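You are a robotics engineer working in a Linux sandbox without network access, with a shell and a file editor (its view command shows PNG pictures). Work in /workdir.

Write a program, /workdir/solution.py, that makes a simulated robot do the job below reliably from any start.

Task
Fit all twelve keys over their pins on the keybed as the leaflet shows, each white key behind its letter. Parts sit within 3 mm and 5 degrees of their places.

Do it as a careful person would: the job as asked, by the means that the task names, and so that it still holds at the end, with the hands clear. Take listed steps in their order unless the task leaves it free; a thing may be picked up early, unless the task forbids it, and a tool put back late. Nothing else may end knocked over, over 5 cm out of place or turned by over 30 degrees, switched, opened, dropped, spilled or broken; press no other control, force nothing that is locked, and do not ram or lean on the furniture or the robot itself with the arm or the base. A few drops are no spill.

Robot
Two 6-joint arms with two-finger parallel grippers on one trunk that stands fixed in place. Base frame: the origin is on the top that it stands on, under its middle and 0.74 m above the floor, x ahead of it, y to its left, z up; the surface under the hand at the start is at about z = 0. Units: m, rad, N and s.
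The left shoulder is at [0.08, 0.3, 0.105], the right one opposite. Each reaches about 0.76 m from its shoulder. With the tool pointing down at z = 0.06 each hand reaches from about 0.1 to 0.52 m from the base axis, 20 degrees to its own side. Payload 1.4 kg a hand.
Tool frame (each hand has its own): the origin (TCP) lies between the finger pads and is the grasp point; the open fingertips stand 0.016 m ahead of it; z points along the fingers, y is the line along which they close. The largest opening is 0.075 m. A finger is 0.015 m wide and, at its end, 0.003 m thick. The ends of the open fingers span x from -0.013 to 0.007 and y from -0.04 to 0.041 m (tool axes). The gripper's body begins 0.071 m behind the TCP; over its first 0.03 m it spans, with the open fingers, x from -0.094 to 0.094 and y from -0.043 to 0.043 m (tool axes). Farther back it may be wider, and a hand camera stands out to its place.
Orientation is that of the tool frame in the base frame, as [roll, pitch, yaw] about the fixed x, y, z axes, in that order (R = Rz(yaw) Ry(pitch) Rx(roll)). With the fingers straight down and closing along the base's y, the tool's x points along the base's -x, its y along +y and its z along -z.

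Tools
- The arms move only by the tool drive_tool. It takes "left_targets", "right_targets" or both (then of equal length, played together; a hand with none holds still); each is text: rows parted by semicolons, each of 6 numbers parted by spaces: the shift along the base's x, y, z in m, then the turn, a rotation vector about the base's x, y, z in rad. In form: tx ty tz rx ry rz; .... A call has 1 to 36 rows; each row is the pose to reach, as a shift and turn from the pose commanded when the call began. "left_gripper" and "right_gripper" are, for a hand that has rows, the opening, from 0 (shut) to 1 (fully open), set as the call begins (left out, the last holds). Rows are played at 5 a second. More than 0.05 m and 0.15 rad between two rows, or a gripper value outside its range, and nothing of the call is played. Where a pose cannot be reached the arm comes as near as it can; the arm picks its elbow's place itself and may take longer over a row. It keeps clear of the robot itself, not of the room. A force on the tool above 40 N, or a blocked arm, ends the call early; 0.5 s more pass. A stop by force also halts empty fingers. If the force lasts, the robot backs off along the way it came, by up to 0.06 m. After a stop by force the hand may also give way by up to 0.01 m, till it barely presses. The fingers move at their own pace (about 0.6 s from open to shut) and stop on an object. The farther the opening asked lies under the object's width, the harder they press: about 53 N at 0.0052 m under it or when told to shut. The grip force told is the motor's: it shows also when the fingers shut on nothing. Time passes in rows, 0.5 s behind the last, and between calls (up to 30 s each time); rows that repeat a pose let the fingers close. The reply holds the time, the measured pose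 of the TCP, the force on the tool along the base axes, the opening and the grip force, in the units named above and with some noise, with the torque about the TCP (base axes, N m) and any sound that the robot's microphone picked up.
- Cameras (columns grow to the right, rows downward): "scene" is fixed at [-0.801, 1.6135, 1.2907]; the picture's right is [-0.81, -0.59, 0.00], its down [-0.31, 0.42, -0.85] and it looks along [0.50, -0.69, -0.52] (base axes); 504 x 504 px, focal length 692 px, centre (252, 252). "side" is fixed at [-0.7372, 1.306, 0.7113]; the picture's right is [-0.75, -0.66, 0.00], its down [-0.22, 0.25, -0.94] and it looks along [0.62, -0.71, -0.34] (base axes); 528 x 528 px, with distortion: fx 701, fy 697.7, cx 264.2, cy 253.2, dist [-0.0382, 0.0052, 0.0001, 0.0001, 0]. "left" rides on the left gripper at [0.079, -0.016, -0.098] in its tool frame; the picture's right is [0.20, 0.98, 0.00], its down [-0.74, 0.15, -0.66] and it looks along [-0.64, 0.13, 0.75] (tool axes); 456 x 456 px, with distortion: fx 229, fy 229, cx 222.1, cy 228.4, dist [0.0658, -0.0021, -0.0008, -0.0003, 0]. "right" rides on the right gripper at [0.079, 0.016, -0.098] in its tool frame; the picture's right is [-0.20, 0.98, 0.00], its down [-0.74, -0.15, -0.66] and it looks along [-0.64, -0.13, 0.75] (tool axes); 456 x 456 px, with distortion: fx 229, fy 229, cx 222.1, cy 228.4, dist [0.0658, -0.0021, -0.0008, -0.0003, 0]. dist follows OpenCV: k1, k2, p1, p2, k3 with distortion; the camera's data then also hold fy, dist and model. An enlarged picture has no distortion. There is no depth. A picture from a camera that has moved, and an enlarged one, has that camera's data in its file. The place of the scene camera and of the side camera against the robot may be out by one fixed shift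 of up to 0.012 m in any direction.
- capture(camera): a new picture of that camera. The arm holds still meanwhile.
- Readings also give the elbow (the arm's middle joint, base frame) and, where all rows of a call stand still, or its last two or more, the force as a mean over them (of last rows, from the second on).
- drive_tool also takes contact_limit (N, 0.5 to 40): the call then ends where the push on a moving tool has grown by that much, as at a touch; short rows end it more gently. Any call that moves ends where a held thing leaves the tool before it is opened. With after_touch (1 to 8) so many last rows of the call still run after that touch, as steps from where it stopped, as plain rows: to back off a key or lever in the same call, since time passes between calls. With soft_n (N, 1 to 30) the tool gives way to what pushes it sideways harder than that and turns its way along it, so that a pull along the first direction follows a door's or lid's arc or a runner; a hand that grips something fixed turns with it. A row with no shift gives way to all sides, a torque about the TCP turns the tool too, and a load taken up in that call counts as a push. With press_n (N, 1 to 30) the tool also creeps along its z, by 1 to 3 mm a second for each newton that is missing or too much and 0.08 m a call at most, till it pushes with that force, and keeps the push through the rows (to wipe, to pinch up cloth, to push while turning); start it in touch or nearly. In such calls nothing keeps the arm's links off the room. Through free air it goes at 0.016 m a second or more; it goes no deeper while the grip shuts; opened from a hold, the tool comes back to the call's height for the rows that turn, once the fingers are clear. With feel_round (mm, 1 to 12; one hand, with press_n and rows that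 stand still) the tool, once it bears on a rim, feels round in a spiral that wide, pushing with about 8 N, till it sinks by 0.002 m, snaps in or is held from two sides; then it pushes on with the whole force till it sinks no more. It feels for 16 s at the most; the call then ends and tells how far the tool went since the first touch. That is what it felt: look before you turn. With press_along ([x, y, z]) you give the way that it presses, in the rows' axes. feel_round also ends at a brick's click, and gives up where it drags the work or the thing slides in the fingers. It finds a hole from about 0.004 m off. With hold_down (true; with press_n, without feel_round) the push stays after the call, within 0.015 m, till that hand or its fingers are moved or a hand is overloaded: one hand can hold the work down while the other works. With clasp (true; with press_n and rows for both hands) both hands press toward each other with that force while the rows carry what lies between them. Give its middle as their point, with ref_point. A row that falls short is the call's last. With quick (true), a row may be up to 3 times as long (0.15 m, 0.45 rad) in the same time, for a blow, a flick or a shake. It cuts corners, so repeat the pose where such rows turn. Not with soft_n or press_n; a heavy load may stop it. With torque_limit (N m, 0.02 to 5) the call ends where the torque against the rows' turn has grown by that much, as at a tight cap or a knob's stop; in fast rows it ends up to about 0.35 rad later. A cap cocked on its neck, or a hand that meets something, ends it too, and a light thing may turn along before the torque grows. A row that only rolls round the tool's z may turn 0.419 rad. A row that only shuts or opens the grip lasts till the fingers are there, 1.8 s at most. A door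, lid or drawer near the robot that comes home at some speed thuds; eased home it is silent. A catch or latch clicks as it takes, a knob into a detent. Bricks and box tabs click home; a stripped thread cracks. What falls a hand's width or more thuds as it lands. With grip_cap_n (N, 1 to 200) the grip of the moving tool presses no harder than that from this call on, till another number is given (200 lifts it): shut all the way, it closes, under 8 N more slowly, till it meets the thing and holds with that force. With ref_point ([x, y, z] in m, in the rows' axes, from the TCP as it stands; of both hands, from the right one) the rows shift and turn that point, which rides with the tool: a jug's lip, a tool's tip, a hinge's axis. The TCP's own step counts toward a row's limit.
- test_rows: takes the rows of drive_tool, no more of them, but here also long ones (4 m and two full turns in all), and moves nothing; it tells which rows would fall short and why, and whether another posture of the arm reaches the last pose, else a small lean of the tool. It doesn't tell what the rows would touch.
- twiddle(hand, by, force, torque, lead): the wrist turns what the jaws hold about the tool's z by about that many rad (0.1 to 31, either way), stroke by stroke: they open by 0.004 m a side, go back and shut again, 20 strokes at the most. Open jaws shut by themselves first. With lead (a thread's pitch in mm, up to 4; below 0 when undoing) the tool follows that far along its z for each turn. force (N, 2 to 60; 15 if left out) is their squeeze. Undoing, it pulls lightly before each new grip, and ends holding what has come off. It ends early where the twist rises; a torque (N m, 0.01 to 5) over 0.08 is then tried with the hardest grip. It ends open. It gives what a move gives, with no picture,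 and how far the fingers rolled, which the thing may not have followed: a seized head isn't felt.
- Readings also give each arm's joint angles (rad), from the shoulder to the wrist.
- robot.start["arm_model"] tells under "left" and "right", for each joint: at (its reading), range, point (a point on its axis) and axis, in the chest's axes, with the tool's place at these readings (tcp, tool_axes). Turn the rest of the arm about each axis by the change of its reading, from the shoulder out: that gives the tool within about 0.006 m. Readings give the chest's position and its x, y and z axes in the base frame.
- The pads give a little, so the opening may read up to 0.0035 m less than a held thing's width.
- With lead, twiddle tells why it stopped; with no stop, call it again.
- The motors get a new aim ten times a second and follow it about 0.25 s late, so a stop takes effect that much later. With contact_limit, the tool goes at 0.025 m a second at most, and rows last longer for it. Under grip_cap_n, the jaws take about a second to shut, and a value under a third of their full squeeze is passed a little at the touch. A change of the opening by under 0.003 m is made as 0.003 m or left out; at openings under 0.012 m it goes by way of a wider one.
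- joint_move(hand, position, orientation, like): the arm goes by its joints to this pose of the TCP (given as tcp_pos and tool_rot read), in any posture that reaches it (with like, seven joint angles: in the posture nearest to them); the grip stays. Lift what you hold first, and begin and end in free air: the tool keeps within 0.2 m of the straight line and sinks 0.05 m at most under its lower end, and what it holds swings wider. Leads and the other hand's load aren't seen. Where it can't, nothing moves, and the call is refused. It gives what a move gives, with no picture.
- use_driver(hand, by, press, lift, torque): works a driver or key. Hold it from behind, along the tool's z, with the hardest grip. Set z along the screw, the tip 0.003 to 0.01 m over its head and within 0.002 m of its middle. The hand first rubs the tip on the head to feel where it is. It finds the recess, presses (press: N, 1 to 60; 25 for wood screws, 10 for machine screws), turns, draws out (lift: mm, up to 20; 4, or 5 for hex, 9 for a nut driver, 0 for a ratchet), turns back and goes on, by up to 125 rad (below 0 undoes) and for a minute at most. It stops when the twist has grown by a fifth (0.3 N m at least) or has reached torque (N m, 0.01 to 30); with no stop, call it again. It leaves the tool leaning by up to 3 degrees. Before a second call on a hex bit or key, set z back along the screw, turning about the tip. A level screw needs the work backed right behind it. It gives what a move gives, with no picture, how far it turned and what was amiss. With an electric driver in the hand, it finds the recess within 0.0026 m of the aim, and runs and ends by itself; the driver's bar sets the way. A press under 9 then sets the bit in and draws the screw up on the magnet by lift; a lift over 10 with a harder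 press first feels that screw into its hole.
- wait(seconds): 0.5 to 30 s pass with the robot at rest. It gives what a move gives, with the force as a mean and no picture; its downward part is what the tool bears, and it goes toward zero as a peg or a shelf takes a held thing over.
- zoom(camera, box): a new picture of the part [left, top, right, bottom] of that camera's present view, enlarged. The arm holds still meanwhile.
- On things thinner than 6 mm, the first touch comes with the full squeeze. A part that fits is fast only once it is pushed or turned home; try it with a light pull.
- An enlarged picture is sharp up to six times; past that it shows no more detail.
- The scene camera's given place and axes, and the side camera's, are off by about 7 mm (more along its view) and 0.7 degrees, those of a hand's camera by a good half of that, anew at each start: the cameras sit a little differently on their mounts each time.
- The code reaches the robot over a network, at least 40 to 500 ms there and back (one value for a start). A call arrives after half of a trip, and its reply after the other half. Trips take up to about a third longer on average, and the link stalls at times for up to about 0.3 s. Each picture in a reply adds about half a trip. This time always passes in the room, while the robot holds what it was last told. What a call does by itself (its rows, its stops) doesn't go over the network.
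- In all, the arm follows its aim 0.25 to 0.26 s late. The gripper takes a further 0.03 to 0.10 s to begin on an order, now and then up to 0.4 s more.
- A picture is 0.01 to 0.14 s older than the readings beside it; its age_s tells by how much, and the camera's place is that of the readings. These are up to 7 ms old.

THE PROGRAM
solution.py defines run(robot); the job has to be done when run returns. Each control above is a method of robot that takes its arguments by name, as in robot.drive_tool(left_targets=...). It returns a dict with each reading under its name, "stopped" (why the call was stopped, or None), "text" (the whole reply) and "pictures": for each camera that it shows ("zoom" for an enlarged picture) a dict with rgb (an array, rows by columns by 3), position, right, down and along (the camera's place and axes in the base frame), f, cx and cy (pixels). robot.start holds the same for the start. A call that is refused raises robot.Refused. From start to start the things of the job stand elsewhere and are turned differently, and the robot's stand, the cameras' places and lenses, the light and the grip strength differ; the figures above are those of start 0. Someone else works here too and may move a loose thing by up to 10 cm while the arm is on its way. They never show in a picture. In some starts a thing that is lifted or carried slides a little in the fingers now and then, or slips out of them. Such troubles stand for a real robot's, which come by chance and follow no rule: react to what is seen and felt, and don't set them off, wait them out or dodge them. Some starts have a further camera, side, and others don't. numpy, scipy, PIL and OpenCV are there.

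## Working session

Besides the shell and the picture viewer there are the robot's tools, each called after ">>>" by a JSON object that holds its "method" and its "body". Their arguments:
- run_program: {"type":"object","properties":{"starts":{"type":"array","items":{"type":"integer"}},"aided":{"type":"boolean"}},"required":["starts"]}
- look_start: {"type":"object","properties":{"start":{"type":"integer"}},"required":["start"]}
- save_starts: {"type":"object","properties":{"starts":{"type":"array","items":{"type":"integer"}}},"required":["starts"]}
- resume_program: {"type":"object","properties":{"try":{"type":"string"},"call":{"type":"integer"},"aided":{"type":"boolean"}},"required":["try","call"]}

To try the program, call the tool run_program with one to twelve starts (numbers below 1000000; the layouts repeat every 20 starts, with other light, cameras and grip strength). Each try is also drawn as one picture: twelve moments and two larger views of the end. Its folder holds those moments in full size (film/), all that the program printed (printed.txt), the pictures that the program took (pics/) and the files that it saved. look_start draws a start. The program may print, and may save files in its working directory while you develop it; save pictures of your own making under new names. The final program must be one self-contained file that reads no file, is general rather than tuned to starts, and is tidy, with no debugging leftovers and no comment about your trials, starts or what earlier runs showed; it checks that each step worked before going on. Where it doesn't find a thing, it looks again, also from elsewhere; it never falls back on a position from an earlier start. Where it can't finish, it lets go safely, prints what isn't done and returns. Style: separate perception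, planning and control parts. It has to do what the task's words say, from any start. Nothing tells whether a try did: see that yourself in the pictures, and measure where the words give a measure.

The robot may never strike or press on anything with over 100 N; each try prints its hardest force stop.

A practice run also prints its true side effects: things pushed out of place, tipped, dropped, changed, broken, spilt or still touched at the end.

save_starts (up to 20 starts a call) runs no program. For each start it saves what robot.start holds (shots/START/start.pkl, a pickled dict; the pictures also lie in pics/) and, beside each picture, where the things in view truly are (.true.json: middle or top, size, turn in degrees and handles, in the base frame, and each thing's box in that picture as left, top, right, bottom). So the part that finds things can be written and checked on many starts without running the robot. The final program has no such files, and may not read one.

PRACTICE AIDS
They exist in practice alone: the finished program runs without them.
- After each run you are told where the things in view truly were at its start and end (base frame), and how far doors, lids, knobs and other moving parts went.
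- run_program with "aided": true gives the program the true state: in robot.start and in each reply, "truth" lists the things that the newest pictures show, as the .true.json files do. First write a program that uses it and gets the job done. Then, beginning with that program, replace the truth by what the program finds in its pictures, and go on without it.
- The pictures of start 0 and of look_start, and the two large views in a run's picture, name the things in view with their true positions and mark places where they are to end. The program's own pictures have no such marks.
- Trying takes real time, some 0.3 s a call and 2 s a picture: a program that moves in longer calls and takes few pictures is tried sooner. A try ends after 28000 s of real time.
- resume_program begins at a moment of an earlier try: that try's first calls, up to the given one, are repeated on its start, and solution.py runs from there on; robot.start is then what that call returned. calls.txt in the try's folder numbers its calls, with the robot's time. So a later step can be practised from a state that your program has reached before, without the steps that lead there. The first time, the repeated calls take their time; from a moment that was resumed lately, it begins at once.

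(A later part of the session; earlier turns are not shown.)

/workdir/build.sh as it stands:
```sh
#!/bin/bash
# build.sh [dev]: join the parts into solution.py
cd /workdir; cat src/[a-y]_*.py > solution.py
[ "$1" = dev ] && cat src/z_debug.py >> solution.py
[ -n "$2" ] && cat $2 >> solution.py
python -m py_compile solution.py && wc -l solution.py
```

```bash
cd /workdir && sed -n 1,330p src/b_see.py
```

```text
# ======================================================================================================================
# Perception
# ======================================================================================================================

# How far a body may be from where it is believed to be, in its own axes.
FIXED = spread(0.01, 0.002)
ON_BOARD = spread((15, 15, 0.05), (0.03, 0.03, 6))
ON_PINS = spread((0.4, 0.3, 0.3), (0.4, 0.15, 0.15))
OVER_PINS = spread((1, 0.7, 6), (0.7, 4, 0.4))
IN_FINGERS = spread((4, 0.5, 3), (0.4, 4, 0.4))
GRIPPED = spread(0.25, 0.2)
ANYWHERE = spread(10, 10)


@dataclass(eq=False)
class Body:
    """The keybed or a key. The pose of a held key is the one in the frame of its hand's camera."""
    kind: str
    pose: np.ndarray
    slack: np.ndarray
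    seat: Seat = None
    held: bool = False

    @property
    def shape(self):
        return KEY_SHAPES.get(self.kind, KEYBED_SHAPE)

    @property
    def centre(self):
        return apply(self.pose, self.shape.centre)


def cast(shapes, poses, origins, directions):
    """For each ray: how far along it something is met, which of the shapes that is (-1: none), and its box."""
    origins = np.broadcast_to(origins, directions.shape)
    distance, which, box = np.full(len(directions), np.inf), np.full(len(directions), -1), np.zeros(len(directions), int)
    for index, (shape, frame) in enumerate(zip(shapes, poses)):
        reach, part = shape.cast(apply(inverse(frame), origins), directions @ frame[:3, :3])
        nearer = reach < distance
        distance[nearer], which[nearer], box[nearer] = reach[nearer], index, part[nearer]
    return distance, which, box


def cast_down(shapes, poses, spots):
    """Like cast, for rays that come straight down on these places, but with the heights at which they end."""
    above, down = np.c_[spots[:, :2], np.full(len(spots), 200.0)], np.tile((0.0, 0.0, -1.0), (len(spots), 1))
    distance, which, box = cast(shapes, poses, above, down)
    return 200 - np.minimum(distance, 200), which, box


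def finger_outlines(opening):
    return [(FINGER + (0, opening / 2, 0)) * (1, side, 1) for side in (1, -1)]


class Picture:
    """A picture from a hand camera, with its colours balanced on the board. Points are given in the camera's frame."""

    def __init__(self, shot, usual_gain=1.4):
        rgb = np.array(shot["rgb"], np.float32)
        board = rgb[(rgb[..., 2] > 1.4 * rgb[..., 0]) & (rgb[..., 2] > 60)]
        self.gain = COLOURS[BOARD] / np.median(board, axis=0) if len(board) > 5000 else usual_gain
        self.rgb = rgb * np.float32(self.gain)
        self.focal = np.array([shot["f"], shot.get("fy", shot["f"])])
        self.middle = np.array([shot["cx"], shot["cy"]]) - 0.5
        self.distortion = shot.get("dist", np.zeros(5))
        self.hidden = np.zeros(self.rgb.shape[:2], bool)

    def project(self, points):
        k1, k2, p1, p2, k3 = self.distortion
        depth = np.maximum(points[..., 2], 1e-3)
        x, y = np.clip(points[..., 0] / depth, -9, 9), np.clip(points[..., 1] / depth, -9, 9)
        r = np.minimum(x * x + y * y, 4)
        gain = 1 + r * (k1 + r * (k2 + r * k3))
        bent = [x * gain + 2 * p1 * x * y + p2 * (r + 2 * x * x), y * gain + p1 * (r + 2 * y * y) + 2 * p2 * x * y]
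        return np.stack(bent, -1) * self.focal + self.middle

    def sample(self, pixels):
        pixels = pixels.astype(np.float32)
        return cv2.remap(self.rgb, pixels[..., 0], pixels[..., 1], cv2.INTER_CUBIC, borderMode=cv2.BORDER_REPLICATE)

    def lookup(self, image, points, outside):
        """The values of an image of this picture's size at these points."""
        column, row = np.moveaxis(np.rint(self.project(points)).astype(int), -1, 0)
        rows, columns = self.hidden.shape
        inside = (points[..., 2] > 10) & (column > 3) & (row > 3) & (column < columns - 4) & (row < rows - 4)
        return np.where(inside, image[row.clip(0, rows - 1), column.clip(0, columns - 1)], outside)

    def shows(self, points):
        return ~self.lookup(self.hidden, points, True)

    def hide_gripper(self, mount, opening):
        """Leave out of all later use what the fingers and the gripper's body cover."""
        mask = np.zeros(self.hidden.shape, np.uint8)
        parts = [list(product((6, 20), (-70, 0, 70), (-56, -85)))]
        for outline in finger_outlines(opening):
            base = [outline[0] * (1, 1.06, 1.25), outline[0] * (1, 1.06, 1), outline[3] - (0, 0, 75)]
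            parts += [outline[1:], np.vstack([outline[[0, 1, 5]], base])]
        for part in parts:
            pixels = self.project(apply(inverse(mount), part))
            cv2.fillConvexPoly(mask, cv2.convexHull(np.rint(pixels).astype(np.int32)), 1)
        mask[int(self.middle[1] + self.focal[1] / 2):] = 1
        self.hidden = cv2.dilate(mask, cv2.getStructuringElement(cv2.MORPH_ELLIPSE, (7, 7))) > 0

    def paints(self):
        """The paint that each pixel seems to show."""
        red, green, blue = np.moveaxis(cv2.GaussianBlur(self.rgb, (0, 0), 0.7), -1, 0)
        dark = np.uint8((blue < 48) | ((blue < 100) & (red > 0.49 * blue) & (red < blue)))
        tests = {UNSEEN: self.hidden,
                 FELT: (red > 1.55 * green) & (red > 35),
                 WOOD: (red > blue) & (red > 35),
                 IVORY: (red > 120) & (red > 0.7 * blue),
                 EBONY: cv2.morphologyEx(dark, cv2.MORPH_OPEN, np.ones((5, 5), np.uint8)) > 0,
                 BOARD: red < 0.52 * blue}
        return np.select(list(tests.values()), list(tests), OTHER).astype(np.uint8)

    def find_edges(self, points, tangents, outward, contrasts, reach):
        """Search across each expected edge, this many pixels either way, for a step of colour as in contrasts."""
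        pixels = self.project(points)
        along = unit(self.project(points + 0.1 * tangents) - pixels)
        across = along[:, ::-1] * (1, -1)
        across *= np.sign(((self.project(points + 0.1 * outward) - pixels) * across).sum(1))[:, None]
        steps = np.arange(-reach - 4, reach + 4.1, 0.5)
        line = pixels[:, None] + steps[:, None] * across[:, None]
        profile = sum(self.sample(line + side * along[:, None]) for side in (-1.2, 0, 1.2)) / 3
        taps = np.arange(-3, 3.1, 0.5)
        kernel = taps * np.exp(-taps ** 2 / 2)
        signal = (profile * unit(contrasts)[:, None]).sum(2)
        slope = cv2.filter2D(signal, -1, kernel[None] / kernel[taps > 0].sum(), borderType=cv2.BORDER_REPLICATE)
        before, peak, after = slope[:, 7:-9], slope[:, 8:-8], slope[:, 9:-7]
        strength = np.linalg.norm(contrasts, axis=1)[:, None]
        is_peak = (peak >= before) & (peak > after) & (peak > np.maximum(0.05 * strength, 5))
        merit = is_peak * np.minimum(peak, 0.5 * strength) * np.exp(-0.5 * (steps[8:-8] / reach) ** 2)
        best = np.arange(len(points)), merit.argmax(1)
        bend = np.minimum(before[best] - 2 * peak[best] + after[best], -1e-6)
        offset = steps[8:-8][best[1]] + 0.25 * (before[best] - after[best]) / bend
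        # Blur makes the brighter side of an edge look a little wider than it is.
        inner, middle, outer = (profile[best[0], best[1] + index].mean(1) for index in (4, 8, 12))
        offset += 0.16 * np.clip((outer - inner) / (middle + 10), -1.5, 1.5)
        return Edges(self, pixels + offset[:, None] * across, across, is_peak[best])


@dataclass
class Edges:
    """Where a picture shows the edges that were searched for."""
    picture: Picture
    pixels: np.ndarray
    across: np.ndarray
    found: np.ndarray

    def misses(self, points):
        miss = ((self.picture.project(points) - self.pixels) * self.across).sum(1)
        return np.where(self.found, miss, 1e3)

    def equations(self, points, tolerance):
        """The points' misses in pixels and their slopes against a twist in the camera's frame, weighted robustly."""
        miss = self.misses(points)
        slope = np.stack([(self.misses(points + 0.05 * axis) - miss) / 0.05 for axis in np.eye(3)], 1)
        weight = self.found / (1 + (miss / tolerance) ** 2) / max(1.0, tolerance)
        return weight * miss, weight[:, None] * np.c_[slope, np.cross(points, slope)]


def find_mount(views, mount):
    """The camera's pose on the tool, from the fingers' outline in (picture, opening) views, and how well it fits."""
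    nominal, counts = mount, (16, 10, 2, 5, 12)
    information = np.linalg.inv(spread(4, 0.25))
    outlines = []
    for picture, opening in views:
        rows = [(start + share * (end - start), unit(end - start), side)
                for outline, side in zip(finger_outlines(opening), (1, -1))
                for start, end, count in zip(outline, outline[1:], counts)
                for share in np.linspace(0.15, 0.6 if end[0] < -20 else 0.85, count)]
        outlines.append((picture, *map(np.array, zip(*rows))))
    for reach in (20, 14, 10, 7, 5, 3, 2, 2):
        searches = []
        for picture, points, tangents, sides in outlines:
            points, tangents = apply(inverse(mount), points), tangents @ mount[:3, :3]
            outward = unit(np.cross(points, tangents)) * sides[:, None]
            contrasts = np.tile((-25.0, 5.0, 40.0), (len(points), 1))
            searches.append(picture.find_edges(points, tangents, outward, contrasts, reach))
        for _ in range(3):
            parts = [edges.equations(apply(inverse(mount), outline[1]), max(0.5, reach / 2))
                     for edges, outline in zip(searches, outlines)]
            miss, slope = map(np.concatenate, zip(*parts))
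            pull = slope.T @ miss - information @ to_twist(inverse(nominal) @ mount)
            mount = mount @ from_twist(np.linalg.solve(slope.T @ slope + information, pull))
    hits = [np.abs(edges.misses(apply(inverse(mount), outline[1]))) < 0.8 for edges, outline in zip(searches, outlines)]
    return mount, np.mean(np.any(hits, axis=0))


@dataclass
class Match:
    """What a picture says about the camera's pose and the bodies in view."""
    camera: np.ndarray
    covariance: np.ndarray
    poses: dict
    overall: float = 0.0  # the share of all expected edges that are there
    support: dict = field(default_factory=dict)  # the same for each body; the keybed's counts the keys on it
    evidence: dict = field(default_factory=dict)  # how many edge points were expected

    def confirms(self, body):
        return self.evidence.get(body, 0) >= 25 and self.support[body] >= 0.6

    def denies(self, body):
        return self.evidence.get(body, 0) >= 40 and self.support[body] < 0.4

    def fixed(self, without=None):
        """The bodies as they were seen, to serve as the backdrop of another match."""
        return [replace(body, pose=frame) for body, frame in self.poses.items() if body is not without]


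def expected_edges(picture, shapes, poses, count):
    """The edge points that should show of the first few shapes, which have these poses in the camera's frame.

    Each comes with its owner, its place on it, its direction, the way out, and two colour steps to look for: the
    plain one, and one that is blind to the other steps that lie close beside it.
    """
    parts = []
    for index, (shape, frame) in enumerate(zip(shapes[:count], poses)):
        sight = shape.edge - inverse(frame)[:3, 3]
        corner = shape.edge_normals.sum(1) / (1 + shape.edge_normals.prod(1).sum(1, keepdims=True))
        outward = unit(np.cross(sight, shape.tangent))
        outward *= np.sign((outward * corner).sum(1))[:, None]
        rounded = shape.edge + (outward - corner) * shape.radius[shape.edge_block, None]
        keep = ((sight[:, None] * shape.edge_normals).sum(2) < 0).any(1) & picture.shows(apply(frame, shape.edge))
        grazing = (np.abs(shape.tangent[:, 0]) > 0.9) & (np.abs(unit(sight)[:, 1]) < 0.4)
        turn = frame[:3, :3].T
        parts.append((np.full(keep.sum(), index), rounded[keep], apply(frame, shape.edge[keep]),
                      shape.tangent[keep] @ turn, outward[keep] @ turn, shape.edge_block[keep], grazing[keep]))
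    owner, local, points, tangents, outward, block, grazing = map(np.concatenate, zip(*parts))
    pixel = outward * points[:, 2:] / picture.focal[0]
    rays = np.concatenate([points + step * pixel for step in (-2.5, -0.8, 0.8, 2.5, -0.1, 0.1)])
    distance, which, part = (values.reshape(6, -1) for values in cast(shapes, poses, np.zeros(3), rays))
    paints = np.full(which.shape, BOARD)
    for index, shape in enumerate(shapes):
        paints[which == index] = shape.paint[part[which == index]]
    steps = np.diff(COLOURS[paints[:4]], axis=0)
    beside = steps[[0, 2]].transpose(1, 0, 2)
    overlap = np.linalg.solve(beside @ beside.transpose(0, 2, 1) + 100 * np.eye(2), beside @ steps[1][..., None])
    blind = steps[1] - (overlap * beside).sum(1)
    keep = (which[4] == owner) & (part[4] == block) & (distance[5] > 0.99) & (np.linalg.norm(blind, axis=1) > 45)
    keep &= ((paints[4] == paints[1]) | (paints[5] == paints[2])) & ~np.isin(paints[1:3], (IVORY, SHADED_IVORY)).all(0)
    # At a grazing angle, the side of a black key mirrors its surroundings.
    keep &= ~(grazing & (which[1] == which[2]) & (np.sort(paints[1:3], axis=0).T == (WOOD, EBONY)).all(1))
    return [values[keep] for values in (owner, local, tangents, outward, blind, steps[1])]


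def match(picture, camera, covariance, bodies, reach, start=None, backdrop=()):
    """Move the camera and the bodies, each within its uncertainty, till the models' edges lie on the picture's.

    The start may give other poses than the believed ones to begin with; the camera's stands under None. The bodies of
    the backdrop stay as they are.
    """
    priors = [camera] + [body.pose for body in bodies]
    frames = [(start or {}).get(body, prior) for body, prior in zip([None] + bodies, priors)]
    information = np.linalg.inv(block_diag(covariance, *[body.slack for body in bodies]))
    everything = bodies + list(backdrop)

    def in_camera():
        back, poses = inverse(frames[0]), frames[1:] + [body.pose for body in backdrop]
        return [frame if body.held else back @ frame for body, frame in zip(everything, poses)]

    def placed(owner, local):
        poses = np.array(in_camera())[owner]
        return (poses[:, :3, :3] @ local[..., None])[..., 0] + poses[:, :3, 3]

    for width in [width for width in (26, 19, 13, 8, 5, 3) if width <= reach] + [2]:
        owner, local, tangents, outward, blind, plain = expected_edges(
            picture, [body.shape for body in everything], in_camera(), len(bodies))
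        if not len(owner):
            return Match(camera, covariance, dict(zip(bodies, priors[1:])))
        edges = picture.find_edges(placed(owner, local), tangents, outward, blind, width)
        for tolerance in (width, width / 1.5, width / 2.5, width / 3):
            miss, slope = edges.equations(placed(owner, local), tolerance)
            slopes = np.zeros((len(miss), len(information)))
            for index, (body, frame) in enumerate(zip(bodies, in_camera())):
                own = owner == index
                slopes[own, :6] = 0 if body.held else -slope[own]
                slopes[own, 6 * index + 6:6 * index + 12] = slope[own] @ adjoint(frame)
            drift = np.concatenate([to_twist(inverse(prior) @ frame) for prior, frame in zip(priors, frames)])
            normal = slopes.T @ slopes + information
            step = -np.linalg.solve(normal, slopes.T @ miss + information @ drift)
            frames = [frame @ from_twist(twist) for frame, twist in zip(frames, step.reshape(-1, 6))]
    points = placed(owner, local)
    hue = plain - np.outer(plain @ unit(COLOURS[IVORY]), unit(COLOURS[IVORY]))
    searches = [edges] + [picture.find_edges(points, tangents, outward, contrasts, 2) for contrasts in (plain, hue)]
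    hit = np.any([np.abs(search.misses(points)) < 1.1 for search in searches], axis=0)
    # An edge that is missing in deep shade tells nothing.
    sides = picture.project(points)[:, None] + edges.across[:, None] * np.array([[-2], [2]])
    told = hit | (picture.sample(sides).max((1, 2)) > 75)
    result = Match(frames[0], np.linalg.inv(normal)[:6, :6], dict(zip(bodies, frames[1:])), hit.sum() / (told.sum() + 1))
    for index, (body, frame) in enumerate(zip(bodies, in_camera())):
        lengthwise = np.abs(tangents @ frame[:3, 0]) > 0.5
        parts = [other for other, key in enumerate(bodies) if other == index or (key.seat and body.kind == "keybed")]
        groups = [hit[told & np.isin(owner, parts) & (lengthwise == kind)] for kind in (True, False)]
        result.support[body] = min((group.sum() + 1.5) / (len(group) + 2) for group in groups)
        result.evidence[body] = sum(map(len, groups))
    return result


def match_scene(picture, camera, covariance, bodies):
    """The best match, trying other starts for the camera as long as many edges are missing."""
    best = match(picture, camera, covariance, bodies, 13)
    for shift in np.vstack([np.eye(3), -np.eye(3)]) * 9:
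        if best.overall < 0.7 and best.evidence:
            other = match(picture, camera, covariance, bodies, 13, {None: pose(shift) @ camera})
            best = other if other.overall > best.overall + 0.05 else best
    return best


def refit(picture, seen, key):
    """Amend a match for a key whose edges were only partly found, if it fits clearly better somewhere near."""
    slack, changes = key.slack, [pose((shift, 0, 0)) for shift in (0, 4, -4, 8, -8, 12, -12)]
    if key.seat:
        front, rear = HOLES[key.kind][:, 0]
        changes = [pose((front, 0, first), (0, (first - second) / (rear - front), 0)) @ pose((-front, 0, 0))
                   for first, second in product((0, PIN_LENGTH / 2, PIN_LENGTH), repeat=2)]
    elif key.held:
        slack, pivot = IN_FINGERS, pose((GRIP_PLACES[key.kind == BLACK], 0, key.shape.size[2] - 5))
        changes += [pivot @ pose((0, 0, drop), (0, pitch * DEG, 0)) @ inverse(pivot)
                    for drop, pitch in product((0, -4), (0, 5, -5, 11, -11, 18, -18))]
    needed = seen.support.get(key, 1) + 0.1
    for change in changes:
        if needed < 0.92:
            guess = replace(key, pose=key.pose @ change, slack=slack)
            other = match(picture, seen.camera, FIXED, [guess], 5, backdrop=seen.fixed(key))
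            if other.confirms(guess) and other.support[guess] > needed:
                seen.poses[key], seen.evidence[key] = other.poses[guess], other.evidence[guess]
                seen.support[key] = needed = other.support[guess]
```

```bash
cd /workdir && sed -n 330,620p src/b_see.py
```

```text
class Template:
    """A key, lying on one of its sides, as spots of each paint that it shows from above and a ring of spots around."""
    SPACING, COUNT = 3.0, 29

    def __init__(self, kind, rest=np.eye(4)):
        shape = KEY_SHAPES[kind]
        corners = apply(rest, shape.corners)
        spots = grid(corners.min(0)[:2] - 3 * self.SPACING, corners.max(0)[:2] + 3 * self.SPACING, self.SPACING)
        height, which, box = cast_down([shape], [rest], spots)
        inside = which == 0
        gaps = np.linalg.norm(spots[:, None] - spots[inside], axis=2)
        nearest = np.nonzero(inside)[0][gaps.argmin(1)]
        paint, height = shape.paint[box[nearest]], np.rint(height[nearest])
        groups = [np.nonzero(inside & (paint == own))[0] for own in (WOOD, IVORY, EBONY)]
        groups.append(np.nonzero(np.abs(gaps.min(1) - 2 * self.SPACING) < self.SPACING / 2)[0])
        used = np.concatenate([group[np.linspace(0, len(group) - 1, self.COUNT).astype(int)]
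                               for group in groups if len(group) > 20])
        rear = spots[inside & (spots[:, 0] > shape.size[0] - 14)].mean(0)
        self.spots, self.inside, self.paint, self.height = spots[used] - rear, inside[used], paint[used], height[used]
        self.kind, self.rest, self.rear_height = kind, pose(np.r_[-rear, 0]) @ rest, height[groups[0][-1]]


TEMPLATES = [Template(kind) for kind in ("C", "D", "E", BLACK)]


class TopView:
    """The paints of a picture, without the known bodies, laid out on level planes over the board."""
    CELL, SPAN, MARGIN = 2.0, 560.0, 90

    def __init__(self, picture, camera, known=()):
        self.picture, self.camera, self.planes = picture, camera, {}
        self.paints = picture.paints()
        for body in known:
            frame = body.pose if body.held else inverse(camera) @ body.pose
            for corners in apply(frame, body.shape.corners).reshape(-1, 8, 3):
                if corners[:, 2].min() > 20:
                    cv2.fillConvexPoly(self.paints, cv2.convexHull(np.int32(np.rint(picture.project(corners)))), OTHER)
        self.origin = camera[:2, 3] + camera[:2, 2] * 150 - self.SPAN / 2
        self.cells = np.moveaxis(np.mgrid[0:self.SPAN:self.CELL, 0:self.SPAN:self.CELL], 0, -1) + self.origin

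    def plane(self, height):
        if height not in self.planes:
            points = apply(inverse(self.camera), np.insert(self.cells, 2, height, axis=2))
            paints = self.picture.lookup(self.paints, points, UNSEEN)
            self.planes[height] = np.pad(paints, self.MARGIN, constant_values=UNSEEN)
        return self.planes[height]

    def place(self, cells):
        return self.origin + (np.array(cells) - self.MARGIN) * self.CELL

    def felt_patches(self):
        """The flat pose of each patch of felt that is about as large as the keybed."""
        count, labels = cv2.connectedComponents(np.uint8(self.plane(28.0) == FELT))
        boxes = [cv2.minAreaRect(np.argwhere(labels == label)) for label in range(1, count)]
        return [flat(*self.place(middle), angle * DEG) for middle, sides, angle in boxes
                if np.abs(np.array(sides) * self.CELL / KEYBED_SHAPE.size[:2] - 1).max() < 0.35]

    def candidates(self, template):
        """Poses on the board, each with a score, at which the picture has the template's paints."""
        places = np.argwhere(self.plane(template.rear_height) == WOOD)
        places = places[np.linalg.norm(self.place(places) - self.camera[:2, 3], axis=1) < 1.35 * self.camera[2, 3]]
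        places = places[::len(places) // 3000 + 1]
        floor = np.isin(self.plane(0.0), (BOARD, OTHER))
        planes = [self.plane(height) for height in template.height]
        fits = np.array([plane == paint if inside else floor | np.isin(plane, (BOARD, OTHER))
                         for inside, paint, plane in zip(template.inside, template.paint, planes)])
        fits = np.maximum(np.uint8(fits) * 2, np.equal(planes, UNSEEN))
        strides, scored = np.array([len(floor), 1]), []
        for yaw in np.arange(0, 360, 3) * DEG:
            offsets = np.rint(template.spots @ flat(0, 0, yaw)[:2, :2].T / self.CELL).astype(int)
            hits = fits.ravel()[(places @ strides)[:, None] + offsets @ strides + np.arange(len(fits)) * floor.size]
            shares = hits.reshape(len(places), len(fits) // template.COUNT, template.COUNT).mean(2) / 2
            scores = (shares.min(1) + 2 * shares.mean(1)) / 3
            scored += [(scores[i], *self.place(places[i]), yaw) for i in np.argsort(-scores)[:60] if scores[i] > 0.7]
        chosen = []
        for score, x, y, yaw in sorted(scored, reverse=True):
            if all(np.hypot(x - other[1], y - other[2]) > 20 for other in chosen):
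                chosen.append((score, x, y, yaw))
        return [(score, flat(x, y, yaw) @ template.rest) for score, x, y, yaw in chosen]


def glyph(ink):
    """The inked part of an image at a standard size, for comparing letters."""
    rows, columns = np.nonzero(ink > 0.5)
    ink = ink[rows.min():rows.max() + 1, columns.min():columns.max() + 1]
    ink = cv2.GaussianBlur(cv2.resize(np.float32(ink), (20, 26), interpolation=cv2.INTER_AREA), (0, 0), 1.0)
    return unit(ink.ravel() - ink.mean())


GLYPHS = {letter: glyph(cv2.putText(np.zeros((120, 120), np.uint8), letter, (20, 100), cv2.FONT_HERSHEY_SIMPLEX, 3, 1, 9))
          for letter in TAIL_OFFSETS}


def read_letter(picture, frame):
    """How well each letter fits the head of a white key at this pose in the camera's frame; None if it can't be read."""
    (front, right), (rear, left) = LETTER_AREA
    spots = np.moveaxis(np.mgrid[rear:front:-0.25, left:right:-0.25], 0, -1)
    points = apply(frame, np.insert(spots, 2, KEY_SHAPES["D"].size[2], axis=2))
    if picture.shows(points).mean() < 0.97:
        return None
    grey = picture.sample(picture.project(points)).mean(2)
    dark, light = np.percentile(grey, (4, 70))
    ink = np.clip((light - grey) / max(light - dark, 1), 0, 1)
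    _, labels, stats, middles = cv2.connectedComponentsWithStats(np.uint8(ink > 0.5))
    central = np.abs(middles / ink.shape[::-1] - 0.5).max(1) < 0.3
    wanted = [label for label in np.nonzero(central & (stats[:, cv2.CC_STAT_AREA] > 60))[0] if label]
    if dark > 0.75 * light or not wanted:
        return None
    seen = glyph(ink * cv2.dilate(np.uint8(np.isin(labels, wanted)), np.ones((7, 7), np.uint8)))
    return {letter: float(seen @ sample) for letter, sample in GLYPHS.items()}


class Calibration:
    """A running estimate of where an arm's tool and camera truly are for given joint readings.

    Its state is the base's shift, the six joint offsets, and a twist at the tool that fades as the arm moves on.
    """
    PASSING = spread(1.2, 0.25)

    def __init__(self, chain, mount):
        self.chain, self.mount = chain, mount
        self.state = np.r_[0, 0, -BOARD_THICKNESS, np.zeros(12)]
        self.covariance = np.diag(np.r_[20, 20, 5, np.array([3, 1.5, 1.5, 3, 3, 3]) * DEG, np.zeros(6)] ** 2)
        self.covariance[9:, 9:] = self.PASSING
        self.last_angles = chain.rest
        self.anchored = False

    def tool(self, angles, state=None):
        state = self.state if state is None else state
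        return pose(state[:3]) @ self.chain.forward(angles + state[3:9])[0] @ from_twist(state[9:])

    def angles(self, tool):
        """The joint readings at which the tool is truly at this pose, or None."""
        angles = self.chain.solve(pose(-self.state[:3]) @ tool @ inverse(from_twist(self.state[9:])))
        return None if angles is None else angles - self.state[3:9]

    def predict(self, angles):
        """The camera's pose at these joint readings, and its covariance."""
        keep = 0.8 * np.exp(-np.linalg.norm(angles - self.last_angles) / 0.3)
        fade = np.r_[np.ones(9), np.full(6, keep)]
        self.state, self.last_angles = self.state * fade, angles
        self.covariance *= np.outer(fade, fade)
        self.covariance[9:, 9:] += (1 - keep ** 2) * self.PASSING
        camera, slopes = self.linearised()
        return camera, slopes @ self.covariance @ slopes.T

    def linearised(self):
        camera = self.tool(self.last_angles) @ self.mount
        nudged = [self.tool(self.last_angles, self.state + nudge) @ self.mount for nudge in np.eye(15) * 1e-5]
        return camera, np.array([to_twist(inverse(camera) @ other) / 1e-5 for other in nudged]).T

    def correct(self, seen):
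        """Take over what a match says about the camera whose pose was last predicted."""
        for _ in range(3):
            camera, slopes = self.linearised()
            expected = slopes @ self.covariance @ slopes.T
            gain = self.covariance @ slopes.T @ np.linalg.inv(expected)
            self.state = self.state + gain @ to_twist(inverse(camera) @ seen.camera)
        self.covariance -= gain @ (expected - seen.covariance) @ gain.T
        self.anchored = True


class Scene:
    """Where the keybed and the keys are believed to be."""

    def __init__(self):
        self.keybed = None
        self.keys = []
        self.ground = np.zeros((0, 2), np.float32)

    def resting(self, without=None):
        return [body for body in [self.keybed] + self.keys if body not in (None, without) and not body.held]

    def loose(self, kind):
        return [key for key in self.keys if key.kind == kind and key.seat is None and not key.held]

    def occupant(self, seat):
        return next((key for key in self.keys if key.seat is seat), None)

    def place_of(self, seat):
        return self.keybed.pose @ seat.pose

    def on_board(self, points):
        """Whether these points lie over the part of the board on which things have been seen to rest."""
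        return all(cv2.pointPolygonTest(self.ground, (x, y), True) > -25 for x, y in points[[0, -1], :2])

    def heights(self, spots, without=None):
        """The height of whatever lies at these places."""
        bodies = self.resting(without)
        return cast_down([body.shape for body in bodies], [body.pose for body in bodies], spots)[0]

    def update(self, picture, calibration, angles, load=None, focus=None, explore=False):
        """Bring the scene and the arm's calibration in line with a new picture, and return the match."""
        camera, covariance = calibration.predict(angles)
        loads = [load] if load else []
        seen = Match(camera, covariance, {})
        if calibration.anchored:
            seen = match_scene(picture, camera, covariance, self.resting() + loads)
        if not calibration.anchored or (seen.denies(self.keybed) and seen.evidence[self.keybed] > 250):
            start = self.locate_keybed(picture, camera, covariance, calibration.anchored)
            if start is None:
                return seen
            seen = match(picture, camera, covariance, self.resting() + loads, 13, {None: start})
        if focus:
            refit(picture, seen, focus)
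        gone = [key for key in self.keys if key.seat is None and not key.held and seen.denies(key)]
        self.keys = [key for key in self.keys if key not in gone]
        if explore or gone:
            self.admit(self.new_keys(picture, seen, loads))
            seen = match(picture, camera, covariance, self.resting() + loads, 3, {None: seen.camera, **seen.poses})
        if any(seen.confirms(body) for body in self.resting()) and not seen.denies(self.keybed):
            calibration.correct(seen)
        for key in self.keys:
            if key.seat is None and not key.held and seen.confirms(key):
                key.pose = seen.poses[key]
        if explore:
            corners = [apply(body.pose, body.shape.corners)[:, :2] for body in self.resting()]
            self.ground = cv2.convexHull(np.float32(np.vstack([self.ground] + corners)))[:, 0]
        return seen

    def locate_keybed(self, picture, camera, covariance, trusted):
        """Search the picture for the keybed, and return the camera's pose or None.

        A trusted camera tells where the keybed has got to; otherwise the keybed tells where the camera is.
        """
        found = []
        for patch, quarter in product(TopView(picture, camera).felt_patches(), range(4)):
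            guess = Body("keybed", patch @ flat(0, 0, quarter * np.pi / 2), ON_BOARD)
            seen = match(picture, camera, covariance, [guess], 26)
            if seen.confirms(guess) and seen.evidence[guess] > 250:
                found.append((seen.support[guess], seen.poses[guess], seen.camera))
        if not found:
            return None
        _, frame, camera = max(found, key=lambda entry: entry[0])
        level = flat(*frame[:2, 3], heading(frame))
        if self.keybed is None:
            self.keybed = Body("keybed", level, FIXED)
        elif trusted:
            self.keybed.pose = level
            for key in self.keys:
                key.pose = self.place_of(key.seat) if key.seat else key.pose
        return self.keybed.pose @ inverse(frame) @ camera

    def new_keys(self, picture, seen, loads):
        """The keys that lie on the board in a matched picture and are not known to be there."""
        known = [replace(body, pose=seen.poses[body]) for body in self.resting() + loads]
        view = TopView(picture, seen.camera, known)
        guesses = [(score, Body(template.kind, frame, ON_BOARD))
                   for template in TEMPLATES for score, frame in view.candidates(template)]
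        new = []
        for _, key in sorted(guesses, key=lambda guess: -guess[0]):
            if not any(overlap(key, other) for other in known + new if not other.held):
                new.append(key)
        for reach in (13, 8):
            if new:
                fitted = match(picture, seen.camera, seen.covariance, known + new, reach)
                for key in new:
                    key.pose = fitted.poses[key]
                    key.kind = key.kind if key.kind == BLACK else identify(picture, inverse(fitted.camera) @ key.pose)
                new = [key for key in new if key.kind]
        return [key for key in new if fitted.support[key] >= 0.7 and fitted.evidence[key] >= 60]

    def admit(self, new):
        """Take in keys that have just been found. They stand for the loose ones that were seen longest ago."""
        for key in new:
            same = [other for other in self.keys if other.kind == key.kind]
            if len(same) >= sum(seat.kind == key.kind for seat in SEATS):
                stale = [other for other in self.loose(key.kind) if other not in new]
                if not stale:
                    continue
                self.keys.remove(min(stale, key=lambda other: np.linalg.norm(other.centre - key.centre)))
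            self.keys.append(key)


def overlap(key, other):
    """Whether a good part of a key's length would lie within another body."""
    spine = np.outer(np.linspace(0, 1, 20), (key.shape.size[0], 0, 0)) + (0, 0, 9)
    spine = apply(inverse(other.pose) @ key.pose, spine)
    low, high = other.shape.bounds
    return ((spine > low - 3) & (spine < high + 3))[:, :2].all(1).mean() > 0.25


def identify(picture, frame):
    """The letter on a white key at this pose in the camera's frame; None if it isn't clear."""
    ranked = sorted(((score, letter) for letter, score in (read_letter(picture, frame) or {}).items()), reverse=True)
    return ranked[0][1] if ranked and ranked[0][0] > max(0.7, ranked[1][0] + 0.05) else None
```

```bash
cd /workdir && ./build.sh dev && ls && ls dev && cat dev/f.sh dev/ins.py dev/show.py
```

```text
1420 solution.py
__pycache__
build.sh
dev
exp
mont.py
pics
runs
shots
solution.py
src
start0
ba0.py
ba1.pkl
ba1.py
ba2.pkl
ba2.py
ba3.pkl
ba3.py
core.py
f.sh
fing.py
fing2.py
fit.py
fitb.py
gt.pkl
ins.py
kin1.py
kin2.py
letters.npy
lib.py
mounts.pkl
pins.py
rect1.py
rect2.py
show.py
snap.py
t1.py
t10.py
t11.py
t12.py
t13.py
t14.py
t15.py
t16.py
t2.py
t3.py
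t4.py
t5.py
t6.py
t7.py
t8.py
t9.py
f () 
{ 
    awk -v a=$2 -v b=$3 '$1+0>=a && $1+0<=b' runs/$1/log.txt | sed "s/{'contact_limit': 28.0}/c/; s/{'[a-z]*_gripper': \([0-9.]\{3,4\}\)[0-9]*}/g\1/; s/ t [0-9.]* / /; s/   */ /g" | cut -c1-170
}
# one entry per insertion: calls, and for each push the errors before and after it
import sys,re
for r in sys.argv[1:]:
    L=open(f'/workdir/runs/{r}/log.txt').read().split('\n'); out=[]; cur=None
    for i,l in enumerate(L):
        w=l.split()
        if len(w)<2: continue
        if w[1]=='INSERT': cur=dict(name=w[2][0]+':'+w[3]+('#' if len(w)>4 else ''),n=int(w[0]),ends=[],last=None)
        if cur and w[1]=='at':
            v=[float(x) for x in re.findall(r'-?\d+\.\d+',l)]; nxt=L[i+1].split()[1]
            if cur['last'] and (nxt=='RELEASE' or (nxt=='drive' and 'contact' not in L[i+1])): cur['ends'].append('[%+.1f %+.1f>%+.1f %+.1f z%.0f]'%(cur['last'][0],cur['last'][1],v[0],v[1],max(v[2],v[5])))
            cur['last']=v
        if cur and w[1] in('CHECK','RECOVER'): out.append((len(cur['ends'])!=1 or int(w[0])-cur['n']>22,'%s@%d %d%s'%(cur['name'],cur['n'],int(w[0])-cur['n'],''.join(cur['ends'])))); cur=None
    print(r,len(out),' '.join(t for odd,t in out if odd))
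# show.py RUN n1 n2 ... : overlays of logged looks
exec(open('/workdir/dev/lib.py').read())
def load(run):
    return pickle.load(open(f'/workdir/runs/{run}/log.pkl','rb'))
def pic_of(e):
    p=Picture({**e['shot'],'rgb':cv2.imdecode(e['shot']['rgb'],1)},e.get('gain',1.4)); p.hide_gripper(e['mount'],e['op']); return p
def bodies_of(rows): return [Body(k,p,s,next((x for x in SEATS if x.name==n),None),h) for k,p,s,n,h in rows]
if __name__=='__main__':
    import os
    L=load(sys.argv[1]); E={e['n']:e for e in L['log'] if e['kind']=='pic'}; ims=[]
    k=float(os.environ.get('K',1.3)); box=[int(v) for v in os.environ.get('BOX','0 0 456 310').split()]
    for a in sys.argv[2:]:
        e=E[int(a)]; im=draw(pic_of(e),e['cam'],[] if os.environ.get('RAW') else bodies_of(e['bodies']),k=k,rows=456)
        ims.append(label(im[int(box[1]*k):int(box[3]*k),int(box[0]*k):int(box[2]*k)],a))
    mont(ims,min(len(ims),int(1850/ims[0].shape[1])))
```

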